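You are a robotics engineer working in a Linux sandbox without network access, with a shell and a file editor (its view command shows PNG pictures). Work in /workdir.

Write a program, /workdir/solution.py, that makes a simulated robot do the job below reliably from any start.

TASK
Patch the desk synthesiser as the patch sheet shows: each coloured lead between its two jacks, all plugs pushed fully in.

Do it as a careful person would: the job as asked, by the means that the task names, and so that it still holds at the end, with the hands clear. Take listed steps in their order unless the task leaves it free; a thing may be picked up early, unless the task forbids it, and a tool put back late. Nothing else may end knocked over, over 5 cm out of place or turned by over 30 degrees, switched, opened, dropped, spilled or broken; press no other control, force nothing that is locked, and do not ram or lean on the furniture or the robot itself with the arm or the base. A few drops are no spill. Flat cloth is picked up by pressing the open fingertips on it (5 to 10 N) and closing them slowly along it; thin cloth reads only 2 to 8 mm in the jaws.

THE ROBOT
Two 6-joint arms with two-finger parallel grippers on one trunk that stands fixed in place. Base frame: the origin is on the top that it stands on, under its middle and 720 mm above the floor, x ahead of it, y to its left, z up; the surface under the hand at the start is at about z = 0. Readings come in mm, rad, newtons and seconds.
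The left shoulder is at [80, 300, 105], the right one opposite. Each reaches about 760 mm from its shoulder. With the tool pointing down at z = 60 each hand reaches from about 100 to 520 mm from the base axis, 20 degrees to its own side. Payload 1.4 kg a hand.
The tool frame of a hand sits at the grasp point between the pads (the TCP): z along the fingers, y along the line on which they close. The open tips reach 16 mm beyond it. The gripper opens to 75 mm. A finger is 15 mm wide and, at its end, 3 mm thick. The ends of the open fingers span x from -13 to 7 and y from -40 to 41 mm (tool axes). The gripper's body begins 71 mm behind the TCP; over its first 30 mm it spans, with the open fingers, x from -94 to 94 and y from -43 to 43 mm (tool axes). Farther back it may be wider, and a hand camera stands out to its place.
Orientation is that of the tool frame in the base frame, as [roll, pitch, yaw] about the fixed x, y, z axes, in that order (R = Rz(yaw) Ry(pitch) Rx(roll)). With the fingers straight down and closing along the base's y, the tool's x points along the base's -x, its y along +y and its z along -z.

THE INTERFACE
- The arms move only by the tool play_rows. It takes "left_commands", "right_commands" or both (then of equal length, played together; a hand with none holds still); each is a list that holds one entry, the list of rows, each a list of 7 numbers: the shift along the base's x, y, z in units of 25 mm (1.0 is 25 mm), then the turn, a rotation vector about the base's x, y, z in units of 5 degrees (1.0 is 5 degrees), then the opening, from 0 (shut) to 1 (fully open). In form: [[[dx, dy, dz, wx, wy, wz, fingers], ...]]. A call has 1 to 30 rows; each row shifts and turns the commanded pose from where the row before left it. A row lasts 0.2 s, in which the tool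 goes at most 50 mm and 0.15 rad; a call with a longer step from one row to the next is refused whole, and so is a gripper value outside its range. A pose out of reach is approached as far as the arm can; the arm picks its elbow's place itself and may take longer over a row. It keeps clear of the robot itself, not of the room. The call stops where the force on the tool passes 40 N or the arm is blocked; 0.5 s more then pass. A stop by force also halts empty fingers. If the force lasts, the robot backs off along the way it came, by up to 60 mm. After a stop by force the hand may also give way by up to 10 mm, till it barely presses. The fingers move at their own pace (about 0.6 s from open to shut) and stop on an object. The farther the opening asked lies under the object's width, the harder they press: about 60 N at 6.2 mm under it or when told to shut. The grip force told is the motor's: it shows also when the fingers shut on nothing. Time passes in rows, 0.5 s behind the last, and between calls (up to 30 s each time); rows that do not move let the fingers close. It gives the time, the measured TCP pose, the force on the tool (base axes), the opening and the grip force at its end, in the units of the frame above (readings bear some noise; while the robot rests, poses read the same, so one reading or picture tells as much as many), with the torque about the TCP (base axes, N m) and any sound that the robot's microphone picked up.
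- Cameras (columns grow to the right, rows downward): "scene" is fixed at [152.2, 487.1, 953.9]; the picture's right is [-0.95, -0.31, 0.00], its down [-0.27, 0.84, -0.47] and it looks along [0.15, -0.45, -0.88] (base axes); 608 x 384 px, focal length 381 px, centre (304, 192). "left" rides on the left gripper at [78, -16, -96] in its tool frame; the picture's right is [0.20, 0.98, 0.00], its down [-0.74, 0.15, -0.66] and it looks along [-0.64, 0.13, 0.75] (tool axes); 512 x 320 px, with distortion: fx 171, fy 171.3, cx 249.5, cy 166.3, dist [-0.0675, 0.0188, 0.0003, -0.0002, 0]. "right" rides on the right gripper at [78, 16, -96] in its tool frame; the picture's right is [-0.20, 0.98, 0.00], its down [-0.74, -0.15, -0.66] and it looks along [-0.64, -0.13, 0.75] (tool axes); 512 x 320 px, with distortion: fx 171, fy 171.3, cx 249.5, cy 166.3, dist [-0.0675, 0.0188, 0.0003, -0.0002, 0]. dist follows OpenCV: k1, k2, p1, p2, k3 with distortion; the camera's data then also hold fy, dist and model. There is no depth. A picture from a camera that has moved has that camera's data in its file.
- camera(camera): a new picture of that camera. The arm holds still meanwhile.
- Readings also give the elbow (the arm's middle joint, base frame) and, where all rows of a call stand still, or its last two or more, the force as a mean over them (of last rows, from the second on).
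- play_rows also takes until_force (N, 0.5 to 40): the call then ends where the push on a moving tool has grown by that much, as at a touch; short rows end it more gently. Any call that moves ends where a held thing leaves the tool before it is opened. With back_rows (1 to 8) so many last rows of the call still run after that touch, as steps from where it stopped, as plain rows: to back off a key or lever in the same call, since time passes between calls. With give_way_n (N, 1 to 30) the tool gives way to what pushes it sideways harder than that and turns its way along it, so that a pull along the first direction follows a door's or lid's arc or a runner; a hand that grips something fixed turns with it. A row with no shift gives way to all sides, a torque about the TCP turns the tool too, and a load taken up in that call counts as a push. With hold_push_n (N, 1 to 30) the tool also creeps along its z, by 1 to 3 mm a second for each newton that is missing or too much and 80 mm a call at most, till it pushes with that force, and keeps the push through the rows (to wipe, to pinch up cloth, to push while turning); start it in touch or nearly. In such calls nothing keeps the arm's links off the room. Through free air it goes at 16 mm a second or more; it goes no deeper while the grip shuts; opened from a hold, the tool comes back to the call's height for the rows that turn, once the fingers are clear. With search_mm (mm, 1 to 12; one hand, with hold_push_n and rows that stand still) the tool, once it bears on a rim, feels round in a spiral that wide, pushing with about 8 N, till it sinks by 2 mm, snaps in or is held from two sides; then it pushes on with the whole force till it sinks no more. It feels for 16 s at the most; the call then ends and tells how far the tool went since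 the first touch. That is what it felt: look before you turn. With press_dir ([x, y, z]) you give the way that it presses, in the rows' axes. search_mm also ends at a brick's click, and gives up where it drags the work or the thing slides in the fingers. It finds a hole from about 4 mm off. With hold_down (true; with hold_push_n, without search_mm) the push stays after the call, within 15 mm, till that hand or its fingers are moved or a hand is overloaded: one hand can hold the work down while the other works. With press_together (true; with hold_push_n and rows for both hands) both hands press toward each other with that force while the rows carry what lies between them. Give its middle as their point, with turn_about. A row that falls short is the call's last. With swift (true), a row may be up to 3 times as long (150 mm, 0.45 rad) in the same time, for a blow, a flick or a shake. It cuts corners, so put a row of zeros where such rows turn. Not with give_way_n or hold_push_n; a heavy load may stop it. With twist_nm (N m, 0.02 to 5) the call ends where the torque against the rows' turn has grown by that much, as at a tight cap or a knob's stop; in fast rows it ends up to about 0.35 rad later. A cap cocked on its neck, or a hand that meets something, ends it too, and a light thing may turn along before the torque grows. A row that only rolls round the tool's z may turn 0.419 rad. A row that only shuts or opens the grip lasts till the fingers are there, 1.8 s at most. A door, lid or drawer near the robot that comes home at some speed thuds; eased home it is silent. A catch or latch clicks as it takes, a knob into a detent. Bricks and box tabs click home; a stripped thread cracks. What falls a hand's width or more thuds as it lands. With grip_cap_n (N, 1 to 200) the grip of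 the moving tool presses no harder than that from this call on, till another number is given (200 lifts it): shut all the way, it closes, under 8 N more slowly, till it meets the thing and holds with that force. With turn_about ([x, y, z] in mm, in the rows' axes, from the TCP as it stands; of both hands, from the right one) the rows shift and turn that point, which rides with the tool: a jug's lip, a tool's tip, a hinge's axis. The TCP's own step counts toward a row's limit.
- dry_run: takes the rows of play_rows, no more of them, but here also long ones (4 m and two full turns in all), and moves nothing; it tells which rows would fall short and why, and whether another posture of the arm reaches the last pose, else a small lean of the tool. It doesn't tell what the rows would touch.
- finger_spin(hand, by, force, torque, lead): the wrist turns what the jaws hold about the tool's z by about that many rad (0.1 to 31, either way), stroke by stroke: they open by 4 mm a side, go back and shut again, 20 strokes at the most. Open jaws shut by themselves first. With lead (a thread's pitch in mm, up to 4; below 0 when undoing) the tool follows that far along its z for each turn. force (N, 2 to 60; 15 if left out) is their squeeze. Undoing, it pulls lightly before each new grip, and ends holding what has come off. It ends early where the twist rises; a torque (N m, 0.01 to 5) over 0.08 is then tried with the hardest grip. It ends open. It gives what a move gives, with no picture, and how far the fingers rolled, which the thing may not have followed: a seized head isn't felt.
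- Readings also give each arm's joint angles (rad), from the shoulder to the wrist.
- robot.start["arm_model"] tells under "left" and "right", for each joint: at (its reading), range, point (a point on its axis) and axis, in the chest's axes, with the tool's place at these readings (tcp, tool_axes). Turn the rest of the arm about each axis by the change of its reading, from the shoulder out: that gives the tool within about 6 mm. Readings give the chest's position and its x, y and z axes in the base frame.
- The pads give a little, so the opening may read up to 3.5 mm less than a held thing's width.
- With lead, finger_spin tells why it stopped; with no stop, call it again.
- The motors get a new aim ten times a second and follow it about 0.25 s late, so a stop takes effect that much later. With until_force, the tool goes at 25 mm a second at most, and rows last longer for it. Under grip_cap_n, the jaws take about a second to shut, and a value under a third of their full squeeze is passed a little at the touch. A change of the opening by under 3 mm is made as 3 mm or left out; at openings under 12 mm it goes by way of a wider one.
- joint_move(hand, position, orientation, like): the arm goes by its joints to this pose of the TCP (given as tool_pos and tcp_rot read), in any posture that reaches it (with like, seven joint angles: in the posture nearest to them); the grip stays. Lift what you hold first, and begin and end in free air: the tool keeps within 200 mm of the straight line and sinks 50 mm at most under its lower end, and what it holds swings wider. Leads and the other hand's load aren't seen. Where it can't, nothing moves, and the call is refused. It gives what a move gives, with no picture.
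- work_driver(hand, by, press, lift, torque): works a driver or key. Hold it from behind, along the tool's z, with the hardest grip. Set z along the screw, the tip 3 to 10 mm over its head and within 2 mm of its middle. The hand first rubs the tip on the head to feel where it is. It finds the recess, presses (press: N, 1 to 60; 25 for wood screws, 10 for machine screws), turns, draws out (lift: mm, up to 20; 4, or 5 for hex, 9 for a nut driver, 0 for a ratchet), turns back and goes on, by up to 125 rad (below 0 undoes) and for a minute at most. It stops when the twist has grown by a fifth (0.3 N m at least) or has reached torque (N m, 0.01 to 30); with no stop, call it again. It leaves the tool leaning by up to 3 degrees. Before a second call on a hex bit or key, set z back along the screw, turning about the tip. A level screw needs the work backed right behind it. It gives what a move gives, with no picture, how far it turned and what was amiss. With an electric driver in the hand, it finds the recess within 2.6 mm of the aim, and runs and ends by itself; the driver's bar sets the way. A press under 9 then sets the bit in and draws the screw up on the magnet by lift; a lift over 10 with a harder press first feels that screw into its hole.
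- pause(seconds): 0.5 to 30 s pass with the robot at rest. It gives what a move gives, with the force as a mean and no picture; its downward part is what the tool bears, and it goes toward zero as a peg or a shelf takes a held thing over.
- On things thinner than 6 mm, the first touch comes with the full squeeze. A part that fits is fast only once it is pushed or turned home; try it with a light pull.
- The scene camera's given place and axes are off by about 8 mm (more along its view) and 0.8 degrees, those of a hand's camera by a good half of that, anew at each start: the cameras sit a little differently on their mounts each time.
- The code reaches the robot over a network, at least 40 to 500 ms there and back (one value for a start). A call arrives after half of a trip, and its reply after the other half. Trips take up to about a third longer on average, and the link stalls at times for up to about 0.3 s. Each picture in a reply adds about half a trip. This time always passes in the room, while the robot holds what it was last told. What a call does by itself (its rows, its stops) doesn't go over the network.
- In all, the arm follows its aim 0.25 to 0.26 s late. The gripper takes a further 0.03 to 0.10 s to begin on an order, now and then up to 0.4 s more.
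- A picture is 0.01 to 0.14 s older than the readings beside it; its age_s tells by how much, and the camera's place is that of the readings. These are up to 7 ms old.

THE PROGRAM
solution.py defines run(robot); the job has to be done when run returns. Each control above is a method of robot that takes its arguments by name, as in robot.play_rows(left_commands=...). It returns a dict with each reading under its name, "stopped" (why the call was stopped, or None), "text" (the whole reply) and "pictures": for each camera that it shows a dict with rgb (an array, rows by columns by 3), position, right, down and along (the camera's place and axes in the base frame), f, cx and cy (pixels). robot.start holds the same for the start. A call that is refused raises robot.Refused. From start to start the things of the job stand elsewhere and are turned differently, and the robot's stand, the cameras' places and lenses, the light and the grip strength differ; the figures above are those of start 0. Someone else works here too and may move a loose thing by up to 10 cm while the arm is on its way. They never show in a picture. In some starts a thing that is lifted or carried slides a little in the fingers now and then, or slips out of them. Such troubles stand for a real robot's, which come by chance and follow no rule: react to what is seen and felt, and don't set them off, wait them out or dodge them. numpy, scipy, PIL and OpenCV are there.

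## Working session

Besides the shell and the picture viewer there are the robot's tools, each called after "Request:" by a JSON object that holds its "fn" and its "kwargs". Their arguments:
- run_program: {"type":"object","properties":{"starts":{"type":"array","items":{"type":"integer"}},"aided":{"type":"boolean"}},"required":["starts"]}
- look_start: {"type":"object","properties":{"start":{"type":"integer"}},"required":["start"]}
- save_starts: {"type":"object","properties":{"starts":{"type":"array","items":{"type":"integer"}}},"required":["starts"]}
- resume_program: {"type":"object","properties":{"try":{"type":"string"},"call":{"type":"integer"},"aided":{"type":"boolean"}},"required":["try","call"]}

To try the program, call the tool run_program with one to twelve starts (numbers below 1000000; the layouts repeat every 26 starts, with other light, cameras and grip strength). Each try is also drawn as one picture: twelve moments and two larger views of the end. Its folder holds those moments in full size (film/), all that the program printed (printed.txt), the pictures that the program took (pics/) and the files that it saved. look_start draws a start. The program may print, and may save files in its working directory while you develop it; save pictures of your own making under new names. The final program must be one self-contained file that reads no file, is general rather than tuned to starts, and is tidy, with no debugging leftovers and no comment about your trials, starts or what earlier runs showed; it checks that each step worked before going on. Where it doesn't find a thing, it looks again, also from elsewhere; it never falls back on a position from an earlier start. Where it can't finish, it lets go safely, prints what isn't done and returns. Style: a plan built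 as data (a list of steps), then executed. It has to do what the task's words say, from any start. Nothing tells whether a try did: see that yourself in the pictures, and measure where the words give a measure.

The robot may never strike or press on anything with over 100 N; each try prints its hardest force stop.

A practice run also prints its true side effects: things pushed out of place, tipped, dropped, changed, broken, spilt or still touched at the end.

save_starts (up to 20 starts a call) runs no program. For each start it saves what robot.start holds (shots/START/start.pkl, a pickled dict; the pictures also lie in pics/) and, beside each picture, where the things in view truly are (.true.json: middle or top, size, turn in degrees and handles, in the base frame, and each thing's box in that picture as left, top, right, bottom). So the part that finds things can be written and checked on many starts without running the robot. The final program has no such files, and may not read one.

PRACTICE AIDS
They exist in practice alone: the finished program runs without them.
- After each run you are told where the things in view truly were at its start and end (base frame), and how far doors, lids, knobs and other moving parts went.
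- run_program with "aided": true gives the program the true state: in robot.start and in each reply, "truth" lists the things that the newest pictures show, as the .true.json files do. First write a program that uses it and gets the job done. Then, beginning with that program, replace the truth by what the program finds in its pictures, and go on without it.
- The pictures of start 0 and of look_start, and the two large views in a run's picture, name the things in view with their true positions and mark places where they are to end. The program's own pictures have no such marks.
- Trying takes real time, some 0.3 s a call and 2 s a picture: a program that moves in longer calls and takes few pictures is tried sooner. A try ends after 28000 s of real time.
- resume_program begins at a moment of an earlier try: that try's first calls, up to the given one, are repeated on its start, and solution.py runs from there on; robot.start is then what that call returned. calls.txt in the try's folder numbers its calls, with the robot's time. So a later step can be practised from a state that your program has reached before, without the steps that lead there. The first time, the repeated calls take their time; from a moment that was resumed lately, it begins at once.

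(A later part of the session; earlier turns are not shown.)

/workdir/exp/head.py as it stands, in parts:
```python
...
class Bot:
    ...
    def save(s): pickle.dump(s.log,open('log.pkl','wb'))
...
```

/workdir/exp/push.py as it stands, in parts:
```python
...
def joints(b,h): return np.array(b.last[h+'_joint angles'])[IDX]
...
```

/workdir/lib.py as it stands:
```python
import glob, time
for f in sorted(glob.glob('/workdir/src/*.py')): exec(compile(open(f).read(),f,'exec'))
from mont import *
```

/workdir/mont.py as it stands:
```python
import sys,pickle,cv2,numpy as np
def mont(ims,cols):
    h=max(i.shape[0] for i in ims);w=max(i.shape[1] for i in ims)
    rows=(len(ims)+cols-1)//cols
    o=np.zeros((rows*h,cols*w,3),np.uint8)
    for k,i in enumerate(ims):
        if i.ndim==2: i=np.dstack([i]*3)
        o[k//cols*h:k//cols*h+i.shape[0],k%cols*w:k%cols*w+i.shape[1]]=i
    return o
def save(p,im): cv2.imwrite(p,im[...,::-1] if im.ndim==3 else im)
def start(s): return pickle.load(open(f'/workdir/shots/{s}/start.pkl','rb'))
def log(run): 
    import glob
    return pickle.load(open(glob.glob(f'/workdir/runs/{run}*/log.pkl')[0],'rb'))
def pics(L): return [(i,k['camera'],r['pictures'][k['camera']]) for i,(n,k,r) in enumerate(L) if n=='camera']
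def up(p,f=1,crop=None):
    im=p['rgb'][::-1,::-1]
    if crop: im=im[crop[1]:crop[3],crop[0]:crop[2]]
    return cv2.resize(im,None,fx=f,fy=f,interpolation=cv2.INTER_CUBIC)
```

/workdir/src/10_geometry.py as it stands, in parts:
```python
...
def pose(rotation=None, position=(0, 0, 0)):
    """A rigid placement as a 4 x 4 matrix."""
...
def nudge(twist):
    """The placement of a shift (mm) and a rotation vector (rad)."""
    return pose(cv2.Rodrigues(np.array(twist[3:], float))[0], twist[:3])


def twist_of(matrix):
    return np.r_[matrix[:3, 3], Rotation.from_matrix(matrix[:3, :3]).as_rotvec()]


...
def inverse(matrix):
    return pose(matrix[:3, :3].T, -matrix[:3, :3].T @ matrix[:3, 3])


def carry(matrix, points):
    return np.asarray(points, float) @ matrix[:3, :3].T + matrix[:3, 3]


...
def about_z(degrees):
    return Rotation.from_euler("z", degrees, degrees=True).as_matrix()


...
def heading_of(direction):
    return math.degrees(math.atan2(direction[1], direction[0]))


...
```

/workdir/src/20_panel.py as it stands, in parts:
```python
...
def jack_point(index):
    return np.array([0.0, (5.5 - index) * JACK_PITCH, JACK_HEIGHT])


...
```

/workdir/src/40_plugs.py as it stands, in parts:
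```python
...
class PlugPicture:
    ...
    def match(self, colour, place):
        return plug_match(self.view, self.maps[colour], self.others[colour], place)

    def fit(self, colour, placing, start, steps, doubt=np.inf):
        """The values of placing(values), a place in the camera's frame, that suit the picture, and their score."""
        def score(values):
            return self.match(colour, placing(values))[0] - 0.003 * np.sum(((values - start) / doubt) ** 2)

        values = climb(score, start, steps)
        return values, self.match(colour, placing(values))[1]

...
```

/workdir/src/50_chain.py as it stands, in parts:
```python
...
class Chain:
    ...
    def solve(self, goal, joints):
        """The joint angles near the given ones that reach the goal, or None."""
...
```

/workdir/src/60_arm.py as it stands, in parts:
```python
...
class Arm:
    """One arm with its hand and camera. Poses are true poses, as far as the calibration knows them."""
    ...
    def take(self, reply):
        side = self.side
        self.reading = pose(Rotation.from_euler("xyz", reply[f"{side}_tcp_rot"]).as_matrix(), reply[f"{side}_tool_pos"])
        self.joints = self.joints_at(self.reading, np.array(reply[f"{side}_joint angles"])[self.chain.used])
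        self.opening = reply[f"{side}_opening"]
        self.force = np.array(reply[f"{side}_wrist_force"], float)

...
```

```bash
cd /workdir; cat > /tmp/a.py <<'E'
from lib import *
np.set_printoptions(linewidth=200,suppress=True,precision=2)
L=log('013')
print(L[0][2]['truth'])
for i in (56,57,65,594,595,596):
    r=L[i][2]; print(i,L[i][0],[k for k in r if not k.startswith(('left','right'))]); 
print(L[56][2]['truth'])
print(L[57][2]['text'])
E
python3 /tmp/a.py 2>&1 | cut -c1-2500 || true; PYTHONPATH=. python3 /tmp/a.py | cut -c1-2200
```

```text
[{'name': 'red patch lead', 'centre': [404.0, 390.0, 3.0], 'corners': [[319.0, 406.0, 2.0], [491.0, 338.0, 6.0], [504.0, 376.0, 6.0], [331.0, 433.0, 2.0]], 'top_z': 6.0}, {'name': 'red plug', 'centre': [526.0, 368.0, 6.0], 'size': [12.0, 12.0, 51.0], 'yaw': -109.0, 'tilt': 90, 'foot_top_z': [0.0, 12.0]}, {'name': 'red plug', 'centre': [513.0, 330.0, 6.0], 'size': [12.0, 12.0, 51.0], 'yaw': -109.0, 'tilt': 90, 'foot_top_z': [0.0, 12.0]}, {'name': 'yellow patch lead', 'centre': [208.0, -318.0, 3.0], 'corners': [[125.0, -321.0, 2.0], [131.0, -351.0, 2.0], [309.0, -316.0, 6.0], [300.0, -277.0, 6.0]], 'top_z': 6.0}, {'name': 'yellow plug', 'centre': [323.0, -272.0, 6.0], 'size': [12.0, 12.0, 51.0], 'yaw': -77.0, 'tilt': 90, 'foot_top_z': [0.0, 12.0]}, {'name': 'yellow plug', 'centre': [332.0, -311.0, 6.0], 'size': [12.0, 12.0, 51.0], 'yaw': -77.0, 'tilt': 90, 'foot_top_z': [0.0, 12.0]}, {'name': 'blue patch lead', 'centre': [254.0, 314.0, 3.0], 'corners': [[170.0, 325.0, 2.0], [342.0, 264.0, 6.0], [354.0, 302.0, 6.0], [180.0, 356.0, 2.0]], 'top_z': 6.0}, {'name': 'blue plug', 'centre': [377.0, 295.0, 6.0], 'size': [12.0, 12.0, 51.0], 'yaw': -108.0, 'tilt': 90, 'foot_top_z': [0.0, 12.0]}, {'name': 'blue plug', 'centre': [364.0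, 257.0, 6.0], 'size': [12.0, 12.0, 51.0], 'yaw': -108.0, 'tilt': 90, 'foot_top_z': [0.0, 12.0]}, {'name': 'green patch lead', 'centre': [388.0, -374.0, 3.0], 'corners': [[308.0, -403.0, 2.0], [322.0, -428.0, 2.0], [483.0, -340.0, 6.0], [462.0, -305.0, 6.0]], 'top_z': 6.0}, {'name': 'green plug', 'centre': [483.0, -293.0, 6.0], 'size': [12.0, 12.0, 51.0], 'yaw': -59.0, 'tilt': 90, 'foot_top_z': [0.0, 12.0]}, {'name': 'green plug', 'centre': [503.0, -327.0, 6.0], 'size': [12.0, 12.0, 51.0], 'yaw': -59.0, 'tilt': 90, 'foot_top_z': [0.0, 12.0]}, {'name': 'orange patch lead', 'centre': [345.0, -401.0, 4.0], 'corners': [[264.0, -410.0, 2.0], [427.0, -433.0, 6.0], [451.0, -401.0, 6.0], [266.0, -379.0, 2.0]], 'top_z': 6.0}, {'name': 'orange plug', 'centre': [469.0, -415.0, 6.0], 'size': [12.0, 12.0, 51.0], 'yaw': -127.0, 'tilt': 90, 'foot_top_z': [0.0, 12.0]}, {'name': 'orange plug', 'centre': [446.0, -447.0, 6.0], 'size': [12.0, 12.0, 51.0], 'yaw': -127.0, 'tilt': 90, 'foot_top_z': [0.0, 12.0]}, {'name': 'diffuser block', 'centre': [400.0, 523.0, 53.0], 'size': [38.0, 38.0, 105.0], 'yaw': -90.0, 'tilt': 0, 'foot_top_z': [0.0, 105.0]}]
56 camera ['stopped', 'text', 'taken', 'truth', 'pictures', 'notes']
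57 play_rows ['stopped', 'text', 'clock', 'chest position', 'chest axes', 'truth', 'pictures']
65 camera ['stopped', 'text', 'taken', 'truth', 'pictures', 'notes']
594 play_rows ['stopped', 'text', 'clock', 'chest position', 'chest axes', 'truth', 'pictures']
595 play_rows ['stopped', 'text', 'clock', 'chest position', 'chest axes', 'truth', 'pictures']
596 play_rows ['stopped', 'text', 'clock', 'chest position', 'chest axes', 'truth', 'pictures']
[{'name': 'red patch lead', 'centre': [404.0, 390.0, 3.0], 'corners': [[319.0, 406.0, 2.0], [491.0, 338.0, 6.0], [504.0, 376.0, 6.0], [331.0, 433.0, 2.0]], 'top_z': 6.0}, {'name': 'red plug', 'centre': [526.0, 368.0, 6.0], 'size': [12.0, 12.0, 51.0], 'yaw': -109.0, 'tilt': 90, 'foot_top_z': [0.0, 12.0]}, {'name': 'red plug', 'centre': [513.0, 330.0, 6.0], 'size': [12.0, 12.0, 51.0], 'yaw': -109.0, 'tilt': 90, 'foot_top_z': [0.0, 12.0]}, {'name': 'yellow patch lead', 'centre': [208.0, -318.0, 3.0], 'corners': [[125.0, -321.0, 2.0], [131.0, -351.0, 2.0], [309.0, -316.0, 6.0], [300.0, -277.0, 6.0]], 'top_z': 6.0}, {'name': 'yellow plug', 'centre': [323.0, -272.0, 6.0], 'size': [12.0, 12.0, 51.0], 'yaw': -77.0, 'tilt': 90, 'foot_top_z': [0.0, 12.0]}, {'name': 'yellow plug', 'centre': [332.0, -311.0, 6.0], 'size': [12.0, 12.0, 51.0], 'yaw': -77.0, 'tilt': 90, 'foot_top_z': [0.0, 12.0]}, {'name': 'blue patch lead', 'centre': [235.0, 168.0, 9.0], 'corners': [[164.0, 174.0, 2.0], [296.0, 86.0, 34.0], [332.0, 237.0, 6.0], [167.0, 198.0, 2.0]], 'top_z': 34.0}, {'name': 'blue plug', 'centre': [320.0, 85.0, 34.0], 'size': [12.0, 12.0, 51.0], 'yaw': -94.0, 'tilt': 90, 'foot_top_z': [27.0, 40.0]}, {'name': 'blue plug', 'centre': [351.0, 250.0, 6.0], 'size': [12.0, 12.0, 51.0], 'yaw': -57.0, 'tilt': 90, 'foot_top_z': [0.0, 12.0]}, {'name': 'green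 patch lead', 'centre': [388.0, -374.0, 3.0], 'corners': [[308.0, -403.0, 2.0], [322.0, -428.0, 2.0], [483.0, -340.0, 6.0], [462.0, -305.0, 6.0]], 'top_z': 6.0}, {'name': 'green plug', 'centre': [483.0, -293.0, 6.0], 'size': [12.0, 12.0, 51.0], 'yaw': -59.0, 'tilt': 90, 'foot_top_z': [0.0, 12.0]}, {'name': 'green plug', 'centre': [503.0, -327.0, 6.0], 'size': [12.0, 12.0, 51.0], 'yaw': -59.0, 'tilt': 90, 'foot_top_z': [0.0, 12.0]}, {'name': 'orange patch lead', 'centre': [345.0, -401.0, 4.0], 'corners': [[264.0, -410.0, 2.0], [427.0, -433.0, 6.0], [451.0, -401.0, 6.0], [266.0, -379.0, 2.0]], 'top_z': 6.0}, {'name': 'orange plug', 'centre': [469.0, -415.0, 6.0], 'size': [12.0, 12.0, 51.0], 'yaw': -127.0, 'tilt': 90, 'foot_top_z': [0.0, 12.0]}, {'name': 'orange plug', 'centre': [446.0, -447.0, 6.0], 'size': [12.0, 12.0, 51.0], 'yaw': -127.0, 'tilt': 90, 'foot_top_z': [0.0, 12.0]}, {'name': 'desk synthesiser', 'centre': [415.0, -2.0, 36.0], 'size': [424.0, 135.0, 71.0], 'yaw': -94.0, 'tilt': 0, 'foot_top_z': [0.0, 71.0]}]
clock: 125.2
left_tool_pos: [312.9, 90.2, 36.6]
left_tcp_rot: [-3.14, 0.462, 3.101]
left_wrist_force: [-0.7, -0.5, 0.4]
left_mean force: [-1.21, 0.37, -0.08]
left_moment: [-0.03, 0.02, 0.0]
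left_opening: 10.4
left_grip_force: 60.4
left_joint angles: [0.763, 0.08, 0.0, 2.11, 0.592, 1.869, 0.668]
left_elbow: [90.0, 271.1, 368.0]
right_tool_pos: [320.7, -322.0, 204.9]
right_tcp_rot: [3.129, 0.623, 3.136]
right_wrist_force: [0.8, 0.5, 0.8]
right_mean force: [0.15, 0.47, 0.17]
right_moment: [0.02, 0.02, 0.01]
right_opening: 75.0
right_grip_force: 0.0
right_joint angles: [-0.119, -0.396, 0.0, 1.895, 1.025, 1.494, -0.093]
right_elbow: [-21.0, -290.1, 349.1]
left joints allow a turn about the tool's z of: [2.793, -1.396]
chest position: [0.1, -0.1, 104.9]
chest axes: [[1.0, 0.0, 0.0], [0.0, 1.0, 0.0], [0.0, 0.0, 1.0]]Traceback (most recent call last):
  File "/tmp/a.py", line 1, in <module>
    from lib import *
  File "/workdir/lib.py", line 2, in <module>
    for f in sorted(glob.glob('/workdir/src/*.py')): exec(compile(open(f).read(),f,'exec'))
                                                     ~~~~^^^^^^^^^^^^^^^^^^^^^^^^^^^^^^^^^^
  File "/workdir/src/00_head.py", line 8, in <module>
    import cv2
ModuleNotFoundError: No module named 'cv2'
```

```bash
cd /workdir; cat > exp/holds.py <<'E'
from lib import *
np.set_printoptions(linewidth=200,suppress=True,precision=1)
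def true_panel(L):
    s=[t for n,k,r in L for t in r.get('truth') or [] if t['name']=='desk synthesiser'][-1]
    yaw=(s['yaw']+90+90)%180-90
    P=pose(about_z(yaw),(*s['centre'][:2],0))@pose(None,(-66,0,0))
    # refine by seated plugs
    pts=[t['centre'] for t in L[-1][2]['truth'] if t['name'].endswith('plug')]
    seen=[t['centre'] for n,k,r in L[-40:] for t in r.get('truth') or [] if t['name'].endswith('plug') and abs(t['centre'][2]-30)<1]
    pts=np.unique(np.array(seen),axis=0)
    q=carry(inverse(P),pts); good=(abs(q[:,0]+11.5)<3.2)
    if good.sum()>=3:
        q=q[good]; j=np.round(5.5-q[:,1]/32); res=q-np.array([jack_point(i)-(11.5,0,0) for i in j])
        a,b=np.polyfit(q[:,1],res[:,0],1) if np.ptp(q[:,1])>100 else (0,res[:,0].mean())
        P=P@nudge([b,res[:,1].mean(),0,0,0,-a])
    return P
if __name__=='__main__':
  for run in sys.argv[1:]:
    L=log(run); P=true_panel(L); print('true panel',twist_of(P)*[1,1,1,57.3,57.3,57.3])
    for i,(n,k,r) in enumerate(L):
        notes=dict(r.get('notes',[]))
        if 'hold' in notes:
            h=notes['hold']; cam=notes['panel']['fit'][0]
            est=cam@inverse(h['mount'])@h['held']; fit=cam@inverse(h['mount'])@h['fit']
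            t=min((t for t in r['truth'] if t['name']==h['colour']+' plug'),key=lambda t:np.linalg.norm(carry(inverse(P),t['centre'])-est[:3,3]))
            c=carry(inverse(P),t['centre'])
            print(i,k['camera'][0],h['colour'][0],'true',c,'true-est',c-est[:3,3],'true-fit',c-fit[:3,3],'axis',np.degrees(est[1:3,0]),'true yaw',(t['yaw']-heading_of(P[:3,0]))%180-90,t['tilt'],t['foot_top_z'],'held',h['held'][:3,3])
E
python3 exp/holds.py 013
```

```text
true panel [348.5   2.6   0.    0.    0.   -3.6]
56 l b true [-33.6  80.5  34. ] true-est [ 3.1 -0.2  2.1] true-fit [ 2.2 -0.2  0.2] axis [-0.1 -0. ] true yaw -0.4116080773792561 90 [27.0, 40.0] held [-1.6  0.  13.3]
78 l b true [-33.6  17.4  32. ] true-est [ 3.2 -0.   0. ] true-fit [ 2.9  0.1 -0.7] axis [-0.1  0.1] true yaw -0.4116080773792561 90 [26.0, 38.0] held [-1.4  0.  13.2]
102 r y true [-39.5 -80.2  34. ] true-est [-3.5 -0.3  1. ] true-fit [-3.6  0.5  0.9] axis [-0.   0.1] true yaw 0.5883919226207439 90 [28.0, 41.0] held [-3.4 -0.  14.2]
144 r y true [-37.6 144.4  35. ] true-est [-2.2 -0.7  1.7] true-fit [-2.5  0.1  1. ] axis [0.3 0.8] true yaw 0.5883919226207439 90 [29.0, 42.0] held [-1.3 -0.  13.1]
167 r g true [ -33.5 -143.9   32. ] true-est [2.2 0.1 1. ] true-fit [ 1.5  0.4 -0.7] axis [0.  0.2] true yaw 0.5883919226207439 90 [26.0, 39.0] held [-0.8  0.  12.5]
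191 r g true [-37.5 -48.   33. ] true-est [-3.4  0.2  1.6] true-fit [-3.4  1.1  1.8] axis [0.2 0.2] true yaw 0.5883919226207439 90 [25.0, 41.0] held [-2.1  0.  13.4]
274 l r true [-36.7 178.5  31. ] true-est [-1.5  0.   2.9] true-fit [-1.7 -0.6  2.4] axis [-0.5  0.1] true yaw -0.4116080773792561 90 [24.0, 37.0] held [-1.3 -0.  13.3]
348 l r true [-38.6 113.3  34. ] true-est [-3.3  0.3  2.5] true-fit [-3.1 -0.4  2.9] axis [-0.2  0.3] true yaw -0.4116080773792561 90 [27.0, 40.0] held [-2.  -0.  13.7]
479 l r true [-34.7 114.5  32. ] true-est [ 2.5 -0.3  2.3] true-fit [ 1.8 -0.4  0.8] axis [-0.1  0.2] true yaw 0.5883919226207439 90 [24.0, 39.0] held [-0.6 -0.  12.7]
502 r o true [ -33.5 -177.    29. ] true-est [ 1.8 -0.2  0.1] true-fit [ 1.6  0.1 -0.5] axis [ 0.6 -0.1] true yaw 0.5883919226207439 90 [22.0, 35.0] held [-2.1  0.  14. ]
528 r o true [ -34.4 -113.9   31. ] true-est [-0.9  0.4  1.7] true-fit [-1.5  0.8  0.4] axis [0.3 0.3] true yaw 0.5883919226207439 92 [24.0, 38.0] held [-0.8 -0.  12.7]
```

```bash
cd /workdir; cat > exp/pokes.py <<'E'
from lib import *
from exp.holds import true_panel
import re
np.set_printoptions(linewidth=200,suppress=True,precision=1)
run=sys.argv[1]; a,b=int(sys.argv[2]),int(sys.argv[3])
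L=log(run); P=true_panel(L)
txt={}
for l in open(glob.glob(f'runs/{run}*/printed.txt')[0]):
    m=re.match(r'\[(\d+)\] (.*)',l)
    if m: txt[int(m[1])]=m[2]
col=None
for i,(n,k,r) in enumerate(L[:b]):
    notes=dict(r.get('notes',[]))
    if 'hold' in notes: col=notes['hold']['colour']; side=k['camera']
    if i>=a and col:
        pos=[q[f'{side}_tool_pos'] for _,_,q in L[:i+1] if f'{side}_tool_pos' in q][-1]
        ts=[t for t in r.get('truth') or [] if t['name']==col+' plug']
        if not ts: print(i,'-',txt.get(i,'')); continue
        t=min(ts,key=lambda t:np.linalg.norm(np.array(t['centre'])-pos))
        c=carry(inverse(P),t['centre']); j=round(5.5-c[1]/32)
        print(i,n[0],c-jack_point(j)+(25.5,0,0),'yaw %.0f'%((t['yaw']-heading_of(P[:3,0]))%180-90),'h',t['foot_top_z'][1]-t['foot_top_z'][0],'|',txt.get(i,'')[:70])
E
python3 exp/pokes.py 013 56 66;  python3 exp/pokes.py 013 102 131; python3 exp/pokes.py 013 144 153
```

```text
56 c [-8.1  0.5  4. ] yaw -0 h 13.0 | hold [ 2.09 -0.05] 0.65 10.4
57 p [-4.  -0.2 -2. ] yaw -0 h 13.0 | 
58 p [-2.  -1.1 -1. ] yaw -0 h 13.0 | aimed [0 0] [-3.62 -0.42 -0.46]
59 p [ 7.  -0.6  0. ] yaw 1 h 13.0 | push 7 [6.6  0.67 0.92] [-6.5  1.1 -2.4] 
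60 p [ 9.  -0.4  0. ] yaw -0 h 12.0 | push 11 [9.72 0.42 1.44] [-9.9  0.   0.2] 
61 p [13.  -0.2  0. ] yaw -0 h 13.0 | push 14 [14.58  0.44  1.65] [-14.5   1.7  -1.6] snap
62 p [13.  -0.2  0. ] yaw -0 h 12.0 | eased [11.88  0.97  0.33] [-3.5 -0.4  3. ]
63 p [13.  -0.2  0. ] yaw -0 h 12.0 | 
64 p [13.  -0.2  0. ] yaw -0 h 12.0 | 
65 c [13.  -0.2  0. ] yaw -0 h 12.0 | STEP blue lead into FILTER IN
102 c [-14.   -0.2   4. ] yaw 1 h 13.0 | hold [ 0.12 -0.71] 0.87 10.2
103 p [-10.    0.1  -2. ] yaw 1 h 13.0 | 
104 p [-9.1  1.1 -1. ] yaw 1 h 13.0 | 
105 p [-9.   0.1  1. ] yaw 1 h 13.0 | aimed [0 0] [-4.58 -0.05 -0.44]
106 p [-0.2  2.7  5. ] yaw 1 h 14.0 | push 7 [6.11 1.15 5.65] [-7.   0.3  0. ] 
107 p [-0.2  2.7  5. ] yaw 2 h 13.0 | push 11 [7.46 0.13 5.69] [-14.1  -0.8  -1.4] 
108 p [-0.2  2.7  6. ] yaw 2 h 13.0 | push 14 [ 8.37 -0.21  6.12] [-16.4  -0.4   1.2] 
109 p [-0.2  2.7  6. ] yaw 3 h 13.0 | push 17 [ 9.29 -0.53  6.4 ] [-19.4   0.3   1.6] 
110 p [-0.2  2.7  6. ] yaw 3 h 13.0 | push 20 [10.1  -0.98  6.62] [-21.7   0.2   1.8] 
111 p [-0.1  0.7  1. ] yaw 2 h 14.0 | 
112 p [-7.   0.3  3. ] yaw 1 h 13.0 | eased [-3.14  0.61  2.3 ] [1.8 1.  0.3]
113 p [-7.   0.3  3. ] yaw 1 h 13.0 | aimed [0.  1.8] [-3.8   0.17  2.3 ]
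114 p [-0.2  2.7  6. ] yaw 1 h 14.0 | push 7 [5.95 0.66 6.94] [-6.3 -0.2  0.2] 
115 p [-0.2  2.7  6. ] yaw 2 h 14.0 | push 11 [ 7.59 -0.07  7.29] [-13.2   0.6   1.4] 
116 p [-0.2  2.7  7. ] yaw 2 h 13.0 | push 14 [ 8.73 -0.61  7.44] [-16.9   1.6   1.5] 
117 p [-0.2  2.7  7. ] yaw 2 h 13.0 | push 17 [ 9.3  -0.89  7.74] [-20.3   0.4   2.1] 
118 p [-0.1  1.7  7. ] yaw 3 h 13.0 | push 20 [10.09 -1.35  7.79] [-22.9  -0.1   2.4] 
119 p [-1.1  1.6  4. ] yaw 1 h 13.0 | 
120 p [-9.1  1.1  2. ] yaw 1 h 13.0 | eased [-5.56  1.04  1.63] [1.6 0.3 0. ]
121 p [-9.1  1.1  1. ] yaw 1 h 12.0 | 
122 p [-8.1  1.2  0. ] yaw 1 h 13.0 | 
123 p [-9.   0.1 -2. ] yaw 1 h 13.0 | 
124 p [-9.1  1.1  0. ] yaw 1 h 13.0 | aimed [ 0.  -1.8] [-3.81 -0.5  -1.51]
125 p [-1.1  1.6  2. ] yaw 1 h 14.0 | push 7 [ 6.07 -0.81  2.05] [-8.9 -0.7  0.2] 
126 p [ 8.   0.2 -1. ] yaw 1 h 14.0 | push 11 [16.16 -2.83  0.22] [-11.2  -1.1   0. ] 
127 p [ 8.1 -0.8  0. ] yaw 1 h 13.0 | eased [13.06 -1.47 -0.8 ] [-1.1 -0.5  0.9]
128 p [ 8.1 -0.8  0. ] yaw 1 h 13.0 | 
129 p [ 8.1 -0.8  0. ] yaw 1 h 13.0 | 
130 c [ 8.1 -0.8  0. ] yaw 1 h 13.0 | STEP yellow lead into SEQUENCER GATE
144 c [-12.1   0.4   5. ] yaw 1 h 13.0 | hold [ 0.85 -0.63] 0.88 10.4
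145 p [-10.1   1.5  -2. ] yaw 1 h 14.0 | 
146 p [-9.1  1.6  1. ] yaw 1 h 14.0 | aimed [0 0] [-4.26 -0.53  0.09]
147 p [-1.1  1.1  2. ] yaw 1 h 13.0 | push 7 [ 6.75 -2.95  2.49] [-6.   3.4 -1.4] 
148 p [ 8.  -0.4  0. ] yaw 1 h 14.0 | push 11 [16.81 -4.81 -0.07] [-11.3  -2.1  -1. ] 
149 p [ 8.  -0.4  0. ] yaw 1 h 14.0 | eased [12.43 -2.05 -0.22] [-0.2  3.   1.9]
150 p [ 8.  -0.4  0. ] yaw 2 h 14.0 | 
151 p [ 8.  -0.4  0. ] yaw 2 h 14.0 | 
152 c [ 8.  -0.4  0. ] yaw 2 h 14.0 | take green [ 501.4  -330.08] 30.58 right (False, 28.0, 0) True
```

```bash
cd /workdir; python3 exp/pokes.py 013 274 336 | grep "hold\|aimed\|push 7\|snap\|push 11"; python3 exp/pokes.py 013 348 490 | grep "hold\|aimed\|push 7\|snap\|push 20\|lay"
```

```text
274 c [-11.2   2.5   1. ] yaw -0 h 13.0 | hold [0.6  0.63] 0.83 10.6
276 p [-5.  -1.1  2. ] yaw 1 h 13.0 | aimed [0 0] [-2.94 -0.48 -0.01]
277 p [-0.9 -1.9  4. ] yaw -0 h 14.0 | push 7 [ 3.37 -0.24  3.29] [-7.3 -0.1 -0.7] 
278 p [-0.9 -1.9  4. ] yaw -0 h 13.0 | push 11 [ 4.22 -0.75  3.59] [-13.2   0.7   0.4] 
282 p [-7.  -1.2  4. ] yaw 1 h 13.0 | aimed [0.  1.8] [-5.23  0.16  2.4 ]
283 p [-0.9 -2.9  9. ] yaw -0 h 14.0 | push 7 [ 3.44 -0.88  7.82] [-8.7  0.7  0.7] 
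284 p [ 0.1 -2.8  9. ] yaw -0 h 13.0 | push 11 [ 4.51 -1.27  8.35] [-15.1   1.    1.3] 
288 p [-6.  -1.2  0. ] yaw -0 h 13.0 | aimed [ 0.  -1.8] [-3.81 -0.39 -1.6 ]
289 p [-0.8 -3.9  1. ] yaw -0 h 13.0 | push 7 [ 3.4  -2.67  0.26] [-8.9  1.4 -1. ] 
290 p [-0.8 -3.9  1. ] yaw -0 h 12.0 | push 11 [ 4.29 -2.79  0.49] [-12.9   1.3   4. ] 
296 p [-6.  -0.2  3. ] yaw -0 h 13.0 | aimed [1.8 0. ] [-3.07  1.52  0.73]
297 p [-1.   0.1  4. ] yaw -0 h 13.0 | push 7 [3.42 1.53 3.46] [-8.3  0.7  0. ] 
298 p [-1.   0.1  4. ] yaw -0 h 13.0 | push 11 [4.3  0.75 3.87] [-14.4   1.2   1.2] 
301 p [-7.8 -3.3  2. ] yaw 1 h 13.0 | aimed [-1.8  0. ] [-5.95 -2.25  0.03]
302 p [-0.9 -2.9  5. ] yaw -0 h 14.0 | push 7 [ 3.49 -1.55  4.06] [-9.8  0.4  1.1] 
303 p [-0.9 -2.9  5. ] yaw -0 h 13.0 | push 11 [ 4.76 -2.02  4.39] [-18.9   3.2   3.8] 
308 p [-6.1  0.8  5. ] yaw 1 h 12.0 | aimed [1.8 2.8] [-3.84  2.3   3.04]
309 p [-0.   0.2  7. ] yaw -0 h 13.0 | push 7 [3.6  1.08 6.59] [-8.8  0.4 -0.7] 
310 p [-0.   0.2  8. ] yaw -0 h 13.0 | push 11 [4.65 0.85 7.01] [-10.8  -1.    3.2] 
314 p [-5.8 -3.2 -1. ] yaw -0 h 13.0 | aimed [-1.8 -2.8] [-3.56 -2.32 -2.49]
315 p [-0.8 -3.9  0. ] yaw 1 h 13.0 | push 7 [ 3.4  -2.45 -0.75] [-8.5  0.2 -0.1] 
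316 p [-0.8 -3.9  1. ] yaw -0 h 13.0 | push 11 [ 4.38 -2.79 -0.1 ] [-12.9   0.9   2.2] 
322 p [-5.8 -3.2  6. ] yaw -0 h 13.0 | aimed [-1.8  2.8] [-3.51 -2.14  3.78]
323 p [-0.7 -5.9  8. ] yaw -0 h 14.0 | push 7 [ 3.75 -4.02  7.3 ] [-7.7 -0.5 -0.4] 
324 p [-0.7 -5.9  8. ] yaw -0 h 12.0 | push 11 [ 4.66 -4.49  7.54] [-13.8   1.9   0.9] 
328 p [-7.  -0.2 -1. ] yaw -0 h 13.0 | aimed [ 1.8 -2.8] [-4.5   1.76 -2.44]
329 p [ 4.  -0.6 -1. ] yaw 1 h 14.0 | push 7 [ 7.91  1.7  -0.87] [-7.1  0.8 -0.9] 
330 p [ 9.  -0.2  0. ] yaw -0 h 13.0 | push 11 [14.31  1.51 -0.54] [-12.5   0.7  -0.8] 
331 p [13.  0.  0.] yaw -0 h 13.0 | push 14 [19.06  1.34  0.29] [-16.1   1.1  -0.1] snap
348 c [-13.1   1.3   4. ] yaw -0 h 13.0 | hold [-0.45  0.62] 0.82 10.2
352 p [-8.  -1.4  1. ] yaw -0 h 13.0 | aimed [0 0] [-3.73 -0.32 -0.71]
353 p [-0.8 -3.   5. ] yaw -0 h 14.0 | push 7 [ 5.14 -1.97  4.13] [-9.5  0.6  0.7] 
357 p [ 0.2 -2.9  6. ] yaw -1 h 13.0 | push 20 [ 8.14 -2.13  5.25] [-22.6   2.7   2.3] 
360 p [-8.  -0.4  3. ] yaw -0 h 13.0 | aimed [0.  1.8] [-4.35 -0.12  1.2 ]
361 p [ 0.2 -2.9  9. ] yaw -0 h 14.0 | push 7 [ 4.89 -1.3   8.12] [-8.5  0.5 -0.6] 
365 p [ 0.2 -2.9  9. ] yaw -1 h 13.0 | push 20 [ 8.19 -1.96  9.21] [-21.8   1.7   2.2] 
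371 p [-8.  -1.4 -2. ] yaw -0 h 13.0 | aimed [ 0.  -1.8] [-4.03  0.47 -4.15]
372 p [-0.8 -3.   4. ] yaw -0 h 14.0 | push 7 [ 5.14 -2.03  3.34] [-8.1  0.6 -1.8] 
376 p [ 0.2 -2.9  5. ] yaw -1 h 12.0 | push 20 [ 8.12 -2.28  4.72] [-21.6   1.3   2.1] 
382 p [-7.  -1.4  3. ] yaw -0 h 13.0 | aimed [1.8 0. ] [-3.27  0.63  0.77]
383 p [ 0.1 -1.9  6. ] yaw -0 h 14.0 | push 7 [ 5.12 -0.58  5.33] [-8.5  1.1  0.6] 
387 p [ 0.1 -1.9  7. ] yaw -1 h 13.0 | push 20 [ 8.65 -0.73  5.81] [-19.9  -0.4   2.1] 
390 p [-8.9 -2.5  2. ] yaw -0 h 13.0 | aimed [-1.8  0. ] [-4.95 -2.29 -0.46]
391 p [ 0.3 -4.9  6. ] yaw -0 h 15.0 | push 7 [ 5.4  -4.01  4.85] [-8.3  1.3  0.1] 
395 p [ 0.3 -4.9  6. ] yaw -1 h 14.0 | push 20 [ 8.49 -4.45  5.41] [-21.3   0.9   1.5] 
401 p [-8.  -0.4  5. ] yaw -0 h 13.0 | aimed [1.8 2.8] [-3.96  1.18  2.69]
402 p [ 0.1 -1.9  8. ] yaw -0 h 14.0 | push 7 [ 5.19 -0.28  7.15] [-8.3  1.5 -0.7] 
406 p [ 0.1 -1.9  9. ] yaw -0 h 13.0 | push 20 [ 8.41 -0.6   8.21] [-22.1   1.1   0.7] 
411 p [-7.8 -3.4 -1. ] yaw -0 h 13.0 | aimed [-1.8 -2.8] [-3.95 -2.09 -3.35]
412 p [ 0.2 -3.9  3. ] yaw -0 h 15.0 | push 7 [ 5.42 -2.07  1.37] [-7.9  0.1  0. ] 
416 p [ 0.2 -2.9  3. ] yaw -1 h 13.0 | push 20 [ 8.22 -2.8   2.45] [-22.    1.9   2.7] 
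419 p [-6.8 -3.4  5. ] yaw -0 h 14.0 | aimed [-1.8  2.8] [-3.17 -1.44  2.95]
420 p [ 0.3 -4.9 10. ] yaw -0 h 15.0 | push 7 [ 5.35 -3.4   9.43] [-7.6  0.7 -0.3] 
424 p [ 0.3 -4.9 11. ] yaw -1 h 14.0 | push 20 [ 8.4  -4.03 10.58] [-23.3   1.8  -0.1] 
430 p [-8.  -0.4 -1. ] yaw -0 h 13.0 | aimed [ 1.8 -2.8] [-3.81  2.06 -3.63]
431 p [ 0.2 -2.9  3. ] yaw -0 h 14.0 | push 7 [ 5.58 -1.03  2.31] [-6.5  0.1  0.7] 
435 p [ 0.1 -1.9  4. ] yaw -1 h 13.0 | push 20 [ 8.46 -1.31  3.04] [-21.5   1.3   1.8] 
439 p [-8.  -1.4  7. ] yaw -0 h 13.0 | aimed [0.  4.2] [-4.45 -0.13  4.44]
440 p [ 0.2 -3.9 13. ] yaw -0 h 14.0 | push 7 [ 5.47 -2.11 12.1 ] [-6.9  0.3  1.9] 
444 p [ 0.2 -2.9 14. ] yaw -1 h 13.0 | push 20 [ 8.43 -2.64 13.1 ] [-21.7   2.9   1.6] 
450 p [-8.  -0.4 -3. ] yaw -0 h 13.0 | aimed [ 0.  -4.2] [-4.21  0.59 -5.74]
451 p [ 0.1 -1.9  0. ] yaw -0 h 15.0 | push 7 [ 5.61 -0.88 -0.65] [-7.5 -0.4 -0.3] 
455 p [ 0.1 -1.9  1. ] yaw -1 h 14.0 | push 20 [ 8.4  -1.44  0.69] [-21.3   2.2   1. ] 
460 c [-65.7   9.   66. ] yaw -0 h 14.0 | lay [225.75 130.53] -3.68
479 c [-9.2  2.5  2. ] yaw 1 h 15.0 | hold [1.75 0.08] 0.78 10.2
482 p [-2.  -1.1  1. ] yaw 1 h 15.0 | aimed [0 0] [-3.46 -0.01  0.46]
483 p [5.  0.4 0. ] yaw 1 h 15.0 | push 7 [4.86 0.75 0.33] [-6.1  0.9 -2.8] 
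485 p [14.  -0.1  0. ] yaw -0 h 15.0 | push 14 [15.49  0.65  1.24] [-14.7   2.3  -1.2] snap
```

```bash
cd /workdir; cat > exp/fric.py <<'E'
from lib import *
import re
np.set_printoptions(linewidth=200,suppress=True,precision=1)
class R: pass
def series(run):
    L=log(run); r=R(); r.start=L[0][2]
    arms={s:Arm(r,s) for s in ('left','right')}
    txt={}
    for l in open(glob.glob(f'runs/{run}*/printed.txt')[0]):
        m=re.match(r'\[(\d+)\] (.*)',l)
        if m: txt[int(m[1])]=txt.get(int(m[1]),'')+m[2]
    out=[]
    for i,(n,k,rep) in enumerate(L):
        if n!='play_rows': continue
        s=[x for x in arms if x+'_commands' in k][0]; a=arms[s]
        rows=k[s+'_commands'][0]; q0=a.joints.copy(); c0=a.chain.solve(a.aim,q0)
        for row in rows:
            a.aim=pose(cv2.Rodrigues(np.radians(np.array(row[3:6])*5))[0]@a.aim[:3,:3],a.aim[:3,3]+25*np.array(row[:3]))
        a.take(rep); c=a.chain.solve(a.aim,a.joints)
        out.append(dict(i=i,side=s,q0=q0,q=a.joints.copy(),c0=c0,c=c,n=len(rows),txt=txt.get(i,''),f=a.force,arm=a))
    return out
if __name__=='__main__':
    S=series(sys.argv[1])
    for d in S:
        if int(sys.argv[2])<=d['i']<int(sys.argv[3]):
            print(d['i'],d['n'],'dc',1e3*(d['c']-d['c0']),'dq',1e3*(d['q']-d['q0']),'c-q',1e3*(d['c']-d['q']),d['txt'][:12])
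E
python3 exp/fric.py 013 345 392 | grep -v push;  python3 exp/fric.py 013 165 172; python3 exp/fric.py 013 500 507
```

```text
345 17 dc [ 795.8 -251.6   69.4  250.4  172.1  412. ] dq [ 793.5 -269.9   75.5  244.4  168.5  407.1] c-q [14.5  4.6 -6.8  7.6 12.6 17.6] 
347 7 dc [   7.4   61.4  203.2 -259.7    4.     7.4] dq [  10.9   61.2  195.4 -254.6    6.8   10.3] c-q [11.1  4.8  1.1  2.6  9.9 14.8] 
349 3 dc [ -6.6  29.7 -26.6   2.7  -0.1  -2.9] dq [ -2.9  25.3 -16.9   1.8   0.4  -0.1] c-q [ 7.4  9.2 -8.5  3.5  9.4 11.9] 
350 3 dc [-3.5  4.5 -9.8  1.1 -0.4 -2.7] dq [ -2.3  11.7 -19.2   6.1  -0.3  -2.4] c-q [ 6.2  2.   0.9 -1.5  9.2 11.6] 
351 3 dc [-1.1 -7.1  9.5 -5.1 -0.1 -0.2] dq [-2.2 -1.8  9.  -3.   0.8  2.7] c-q [ 7.4 -3.2  1.4 -3.6  8.3  8.8] 
352 3 dc [ 1.1 -5.3  0.5 -2.2 -0.9 -2.9] dq [ 1.6 -2.5  0.6 -4.6 -0.5 -1.1] c-q [ 6.9 -6.   1.3 -1.2  7.9  7. ] aimed [0 0] 
358 8 dc [  42.1   13.2   68.4  419.6 -188.6   -3.5] dq [ -7.4   5.8   5.6   8.1 -22.9 -12.6] c-q [  7.9   3.2  -3.6 -10.6  27.1  12.8] 
359 4 dc [ 25.5 -39.4  38.7   7.3   9.9  24.3] dq [ 18.4 -32.2  45.2 -12.7  23.5  19.4] c-q [ 15.   -4.  -10.1   9.3  13.6  17.8] eased [-5.06
360 3 dc [  5.8   2.9 -19.6  17.4   4.8   8.6] dq [  7.3   0.  -13.1  10.9   6.1  14.1] c-q [ 13.5  -1.1 -16.6  15.8  12.3  12.3] aimed [0.  1
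366 8 dc [  41.3   18.7   64.5  420.  -193.7   -2.9] dq [ -1.    2.5   4.4  12.1 -10.2  -5.1] c-q [  3.5  13.8 -15.1  -5.5   9.2   8.4] 
367 4 dc [ 25.7 -39.3  38.7   7.4   9.9  24.5] dq [ 21.3 -27.4  30.9  -1.   11.1  22.6] c-q [ 7.9  1.9 -7.3  2.9  8.  10.3] eased [-5.48
368 3 dc [ -7.4  10.9  16.7 -28.6  -4.8  -3.7] dq [ -1.2   2.   12.9 -22.7   1.4   0.5] c-q [ 1.7 10.8 -3.5 -3.   1.8  6.1] 
369 3 dc [-6.1  9.1  3.6 -5.9 -6.2 -4.1] dq [-3.1 15.   5.  -8.9 -1.8 -0.9] c-q [-1.3  4.8 -4.9 -0.  -2.6  2.9] 
370 3 dc [-3.  -6.  -1.3  3.  -4.4 -3.3] dq [-4.1  0.8  0.5 -3.  -4.3 -3.2] c-q [-0.3 -2.  -6.6  5.9 -2.6  2.8] 
371 3 dc [ 1.  -6.7 -1.9  5.9 -0.1 -0.1] dq [ 0.5  0.1 -0.8  3.6  0.8  1.2] c-q [ 0.2 -8.9 -7.7  8.3 -3.5  1.6] aimed [ 0.  
377 8 dc [  40.    18.4   62.9  416.6 -185.9   -6.4] dq [ -0.3   1.4   6.4   9.5  -5.7 -10.4] c-q [  0.9   9.8 -12.5  -4.4  11.9   8.7] 
378 4 dc [ 25.2 -39.5  38.9   6.9   9.9  23.9] dq [ 11.7 -28.1  36.7  -0.8  12.6  20.5] c-q [ 14.4  -1.6 -10.4   3.3   9.2  12.1] eased [-5.19
379 3 dc [ 6.9  3.8 -6.3  0.5  9.9  3.5] dq [ 4.4  0.3 -0.2 -2.7  5.4 -0.3] c-q [ 17.    1.9 -16.4   6.4  13.7  15.9] 
380 3 dc [ 2.5  3.4 -6.1  3.2  4.5  3.8] dq [ 1.5 -1.3 -4.7  0.1  2.   1.7] c-q [ 18.    6.6 -17.8   9.5  16.2  18.1] 
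381 3 dc [ 1.   4.7 -1.3  3.1  2.3  2.3] dq [ 6.8  0.9 -0.9  1.3  3.7  1.9] c-q [ 12.1  10.5 -18.1  11.3  14.8  18.4] 
382 3 dc [-5.8  3.7 -0.3  1.8 -1.3  0.3] dq [-2.7  4.9 -3.3  0.8  1.9  4.5] c-q [  9.    9.3 -15.1  12.3  11.5  14.2] aimed [1.8 0
388 8 dc [  42.6   17.9   71.5  412.6 -188.6   -8.3] dq [ -2.2   9.8   2.1  14.4 -12.1 -10.1] c-q [  5.8   5.3  -0.2 -22.2  23.    9.3] 
389 4 dc [ 26.1 -40.9  40.8   6.9   9.9  25. ] dq [ 21.1 -31.1  41.3 -18.5  24.6  22.7] c-q [10.9 -4.5 -0.7  3.1  8.2 11.7] eased [-3.1 
390 3 dc [10.1 -2.4  2.4 -6.5 -0.   5.3] dq [13.7 -1.   1.7 -3.1  1.8 10.8] c-q [ 7.3 -5.9  0.1 -0.2  6.3  6.1] aimed [-1.8 
166 7 dc [   4.7   57.2  213.4 -265.8   -1.     5. ] dq [   5.4   63.1  195.3 -250.1    2.3   13.7] c-q [ 2.5  0.8  2.8 -0.6 -3.1  2.9] 
168 3 dc [-15.9  20.5  -6.1 -17.9  -8.  -14.2] dq [-22.7  18.5   2.4 -25.3 -17.4 -25.4] c-q [ 9.2  2.8 -5.6  6.8  6.3 14.1] 
169 3 dc [ 6.7  2.3 -8.7  7.5  9.2 11.3] dq [ 3.7  2.4 -4.4  3.   4.6  6.2] c-q [12.1  2.7 -9.9 11.3 10.9 19.3] 
170 3 dc [ 3.  -0.2 -4.2  4.4  4.7  5.2] dq [-0.2  0.3 -2.2  1.1 -0.9  1.3] c-q [ 15.3   2.2 -11.8  14.7  16.4  23.2] 
171 3 dc [ 3.2 -0.5 -1.9  3.4  5.5  3.9] dq [ 6.7 -0.7 -1.5 -0.2 11.8  7.5] c-q [ 11.8   2.4 -12.3  18.2  10.1  19.6] aimed [0 0] 
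501 7 dc [   5.3   53.7  218.7 -269.2    1.9    5.9] dq [   6.2   57.5  206.2 -262.1    1.2    7.7] c-q [ 15.9   5.8 -11.   18.1  13.7  20.5] 
503 3 dc [ -4.3  25.3 -21.6   0.6   8.8   4.1] dq [  2.3  27.7 -16.7   1.3  14.1  11.6] c-q [  9.3   3.4 -15.9  17.4   8.4  13. ] 
504 3 dc [-6.2 -2.6 -4.7 -0.9 -5.  -7.3] dq [-6.3  2.  -6.2  1.2  0.8 -6.5] c-q [  9.5  -1.2 -14.5  15.4   2.6  12.2] 
505 3 dc [ 0.1 -4.6  1.4 -2.  -5.9 -0.8] dq [-3.3 -4.2  1.3 -1.3 -7.7 -2.3] c-q [ 12.9  -1.6 -14.3  14.7   4.4  13.7] 
506 3 dc [ 3.5 -0.3  0.1 -0.7  1.8  1.5] dq [-0.2  0.2 -0.6  0.3 -0.1 -0.2] c-q [ 16.6  -2.1 -13.7  13.8   6.3  15.4] aimed [0 0] 
```

```bash
cd /workdir; cat > /tmp/a.py <<'E'
from exp.fric import *
L=log('013')
for i in range(338,356):
    r=L[i][2]
    if 'right_tool_pos' in r: print(i,r['clock'],r['right_tool_pos'],r['right_joint angles'],r['left_tool_pos'])
S=series('013')
sm=[d for d in S if np.abs(d['c']-d['c0']).max()<0.035 and np.linalg.norm(d['f'])<3 and d['n']==3]
print(len(sm))
import PIL.ImageDraw
ims=[]
for j in range(6):
    im=np.full((300,300,3),255,np.uint8)
    cv2.line(im,(0,150),(300,150),(200,200,200));cv2.line(im,(150,0),(150,300),(200,200,200));cv2.line(im,(0,300),(300,0),(200,200,200))
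    for d in sm: cv2.circle(im,(int(150+5e3*(d['c']-d['c0'])[j]),int(150-5e3*(d['q']-d['q0'])[j])),2,(255,0,0) if d['side']=='left' else (0,0,255),-1)
    ims.append(im)
save('tmp/a.png',mont(ims,3))
E
python3 /tmp/a.py
```

```text
338 597.7 [324.3, -322.8, 204.6] [-0.126, -0.391, 0.0, 1.899, 1.009, 1.48, -0.098] [434.0, 351.9, 69.8]
340 600.8 [324.3, -322.8, 204.6] [-0.126, -0.391, 0.0, 1.899, 1.009, 1.48, -0.098] [434.4, 353.6, 24.0]
341 602.7 [324.3, -322.8, 204.6] [-0.126, -0.391, 0.0, 1.899, 1.009, 1.48, -0.098] [433.8, 353.8, 12.9]
343 604.4 [324.3, -322.8, 204.6] [-0.126, -0.391, 0.0, 1.899, 1.009, 1.48, -0.098] [434.5, 355.4, 13.0]
344 606.5 [324.3, -322.7, 204.6] [-0.126, -0.391, 0.0, 1.899, 1.009, 1.48, -0.098] [429.0, 352.8, 53.3]
345 610.7 [324.3, -322.8, 204.6] [-0.126, -0.391, 0.0, 1.899, 1.009, 1.48, -0.098] [311.2, 124.6, 104.5]
347 613.4 [324.3, -322.8, 204.6] [-0.126, -0.391, 0.0, 1.899, 1.009, 1.48, -0.098] [310.6, 121.8, 42.4]
349 615.4 [324.2, -322.7, 204.6] [-0.126, -0.391, 0.0, 1.899, 1.009, 1.48, -0.098] [313.9, 120.4, 39.9]
350 616.8 [324.2, -322.8, 204.6] [-0.126, -0.391, 0.0, 1.899, 1.009, 1.48, -0.098] [317.5, 118.5, 41.7]
351 618.1 [324.2, -322.7, 204.6] [-0.126, -0.391, 0.0, 1.899, 1.009, 1.48, -0.098] [316.3, 120.4, 39.8]
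352 619.4 [324.2, -322.7, 204.6] [-0.126, -0.391, 0.0, 1.899, 1.009, 1.48, -0.098] [316.8, 119.3, 40.6]
353 621.7 [324.2, -322.7, 204.6] [-0.126, -0.391, 0.0, 1.899, 1.009, 1.48, -0.098] [325.4, 117.3, 44.2]
354 623.7 [324.2, -322.7, 204.6] [-0.126, -0.391, 0.0, 1.899, 1.009, 1.48, -0.098] [326.4, 117.0, 45.1]
355 625.4 [324.2, -322.7, 204.6] [-0.126, -0.391, 0.0, 1.899, 1.009, 1.48, -0.098] [327.4, 116.8, 45.3]
121
```

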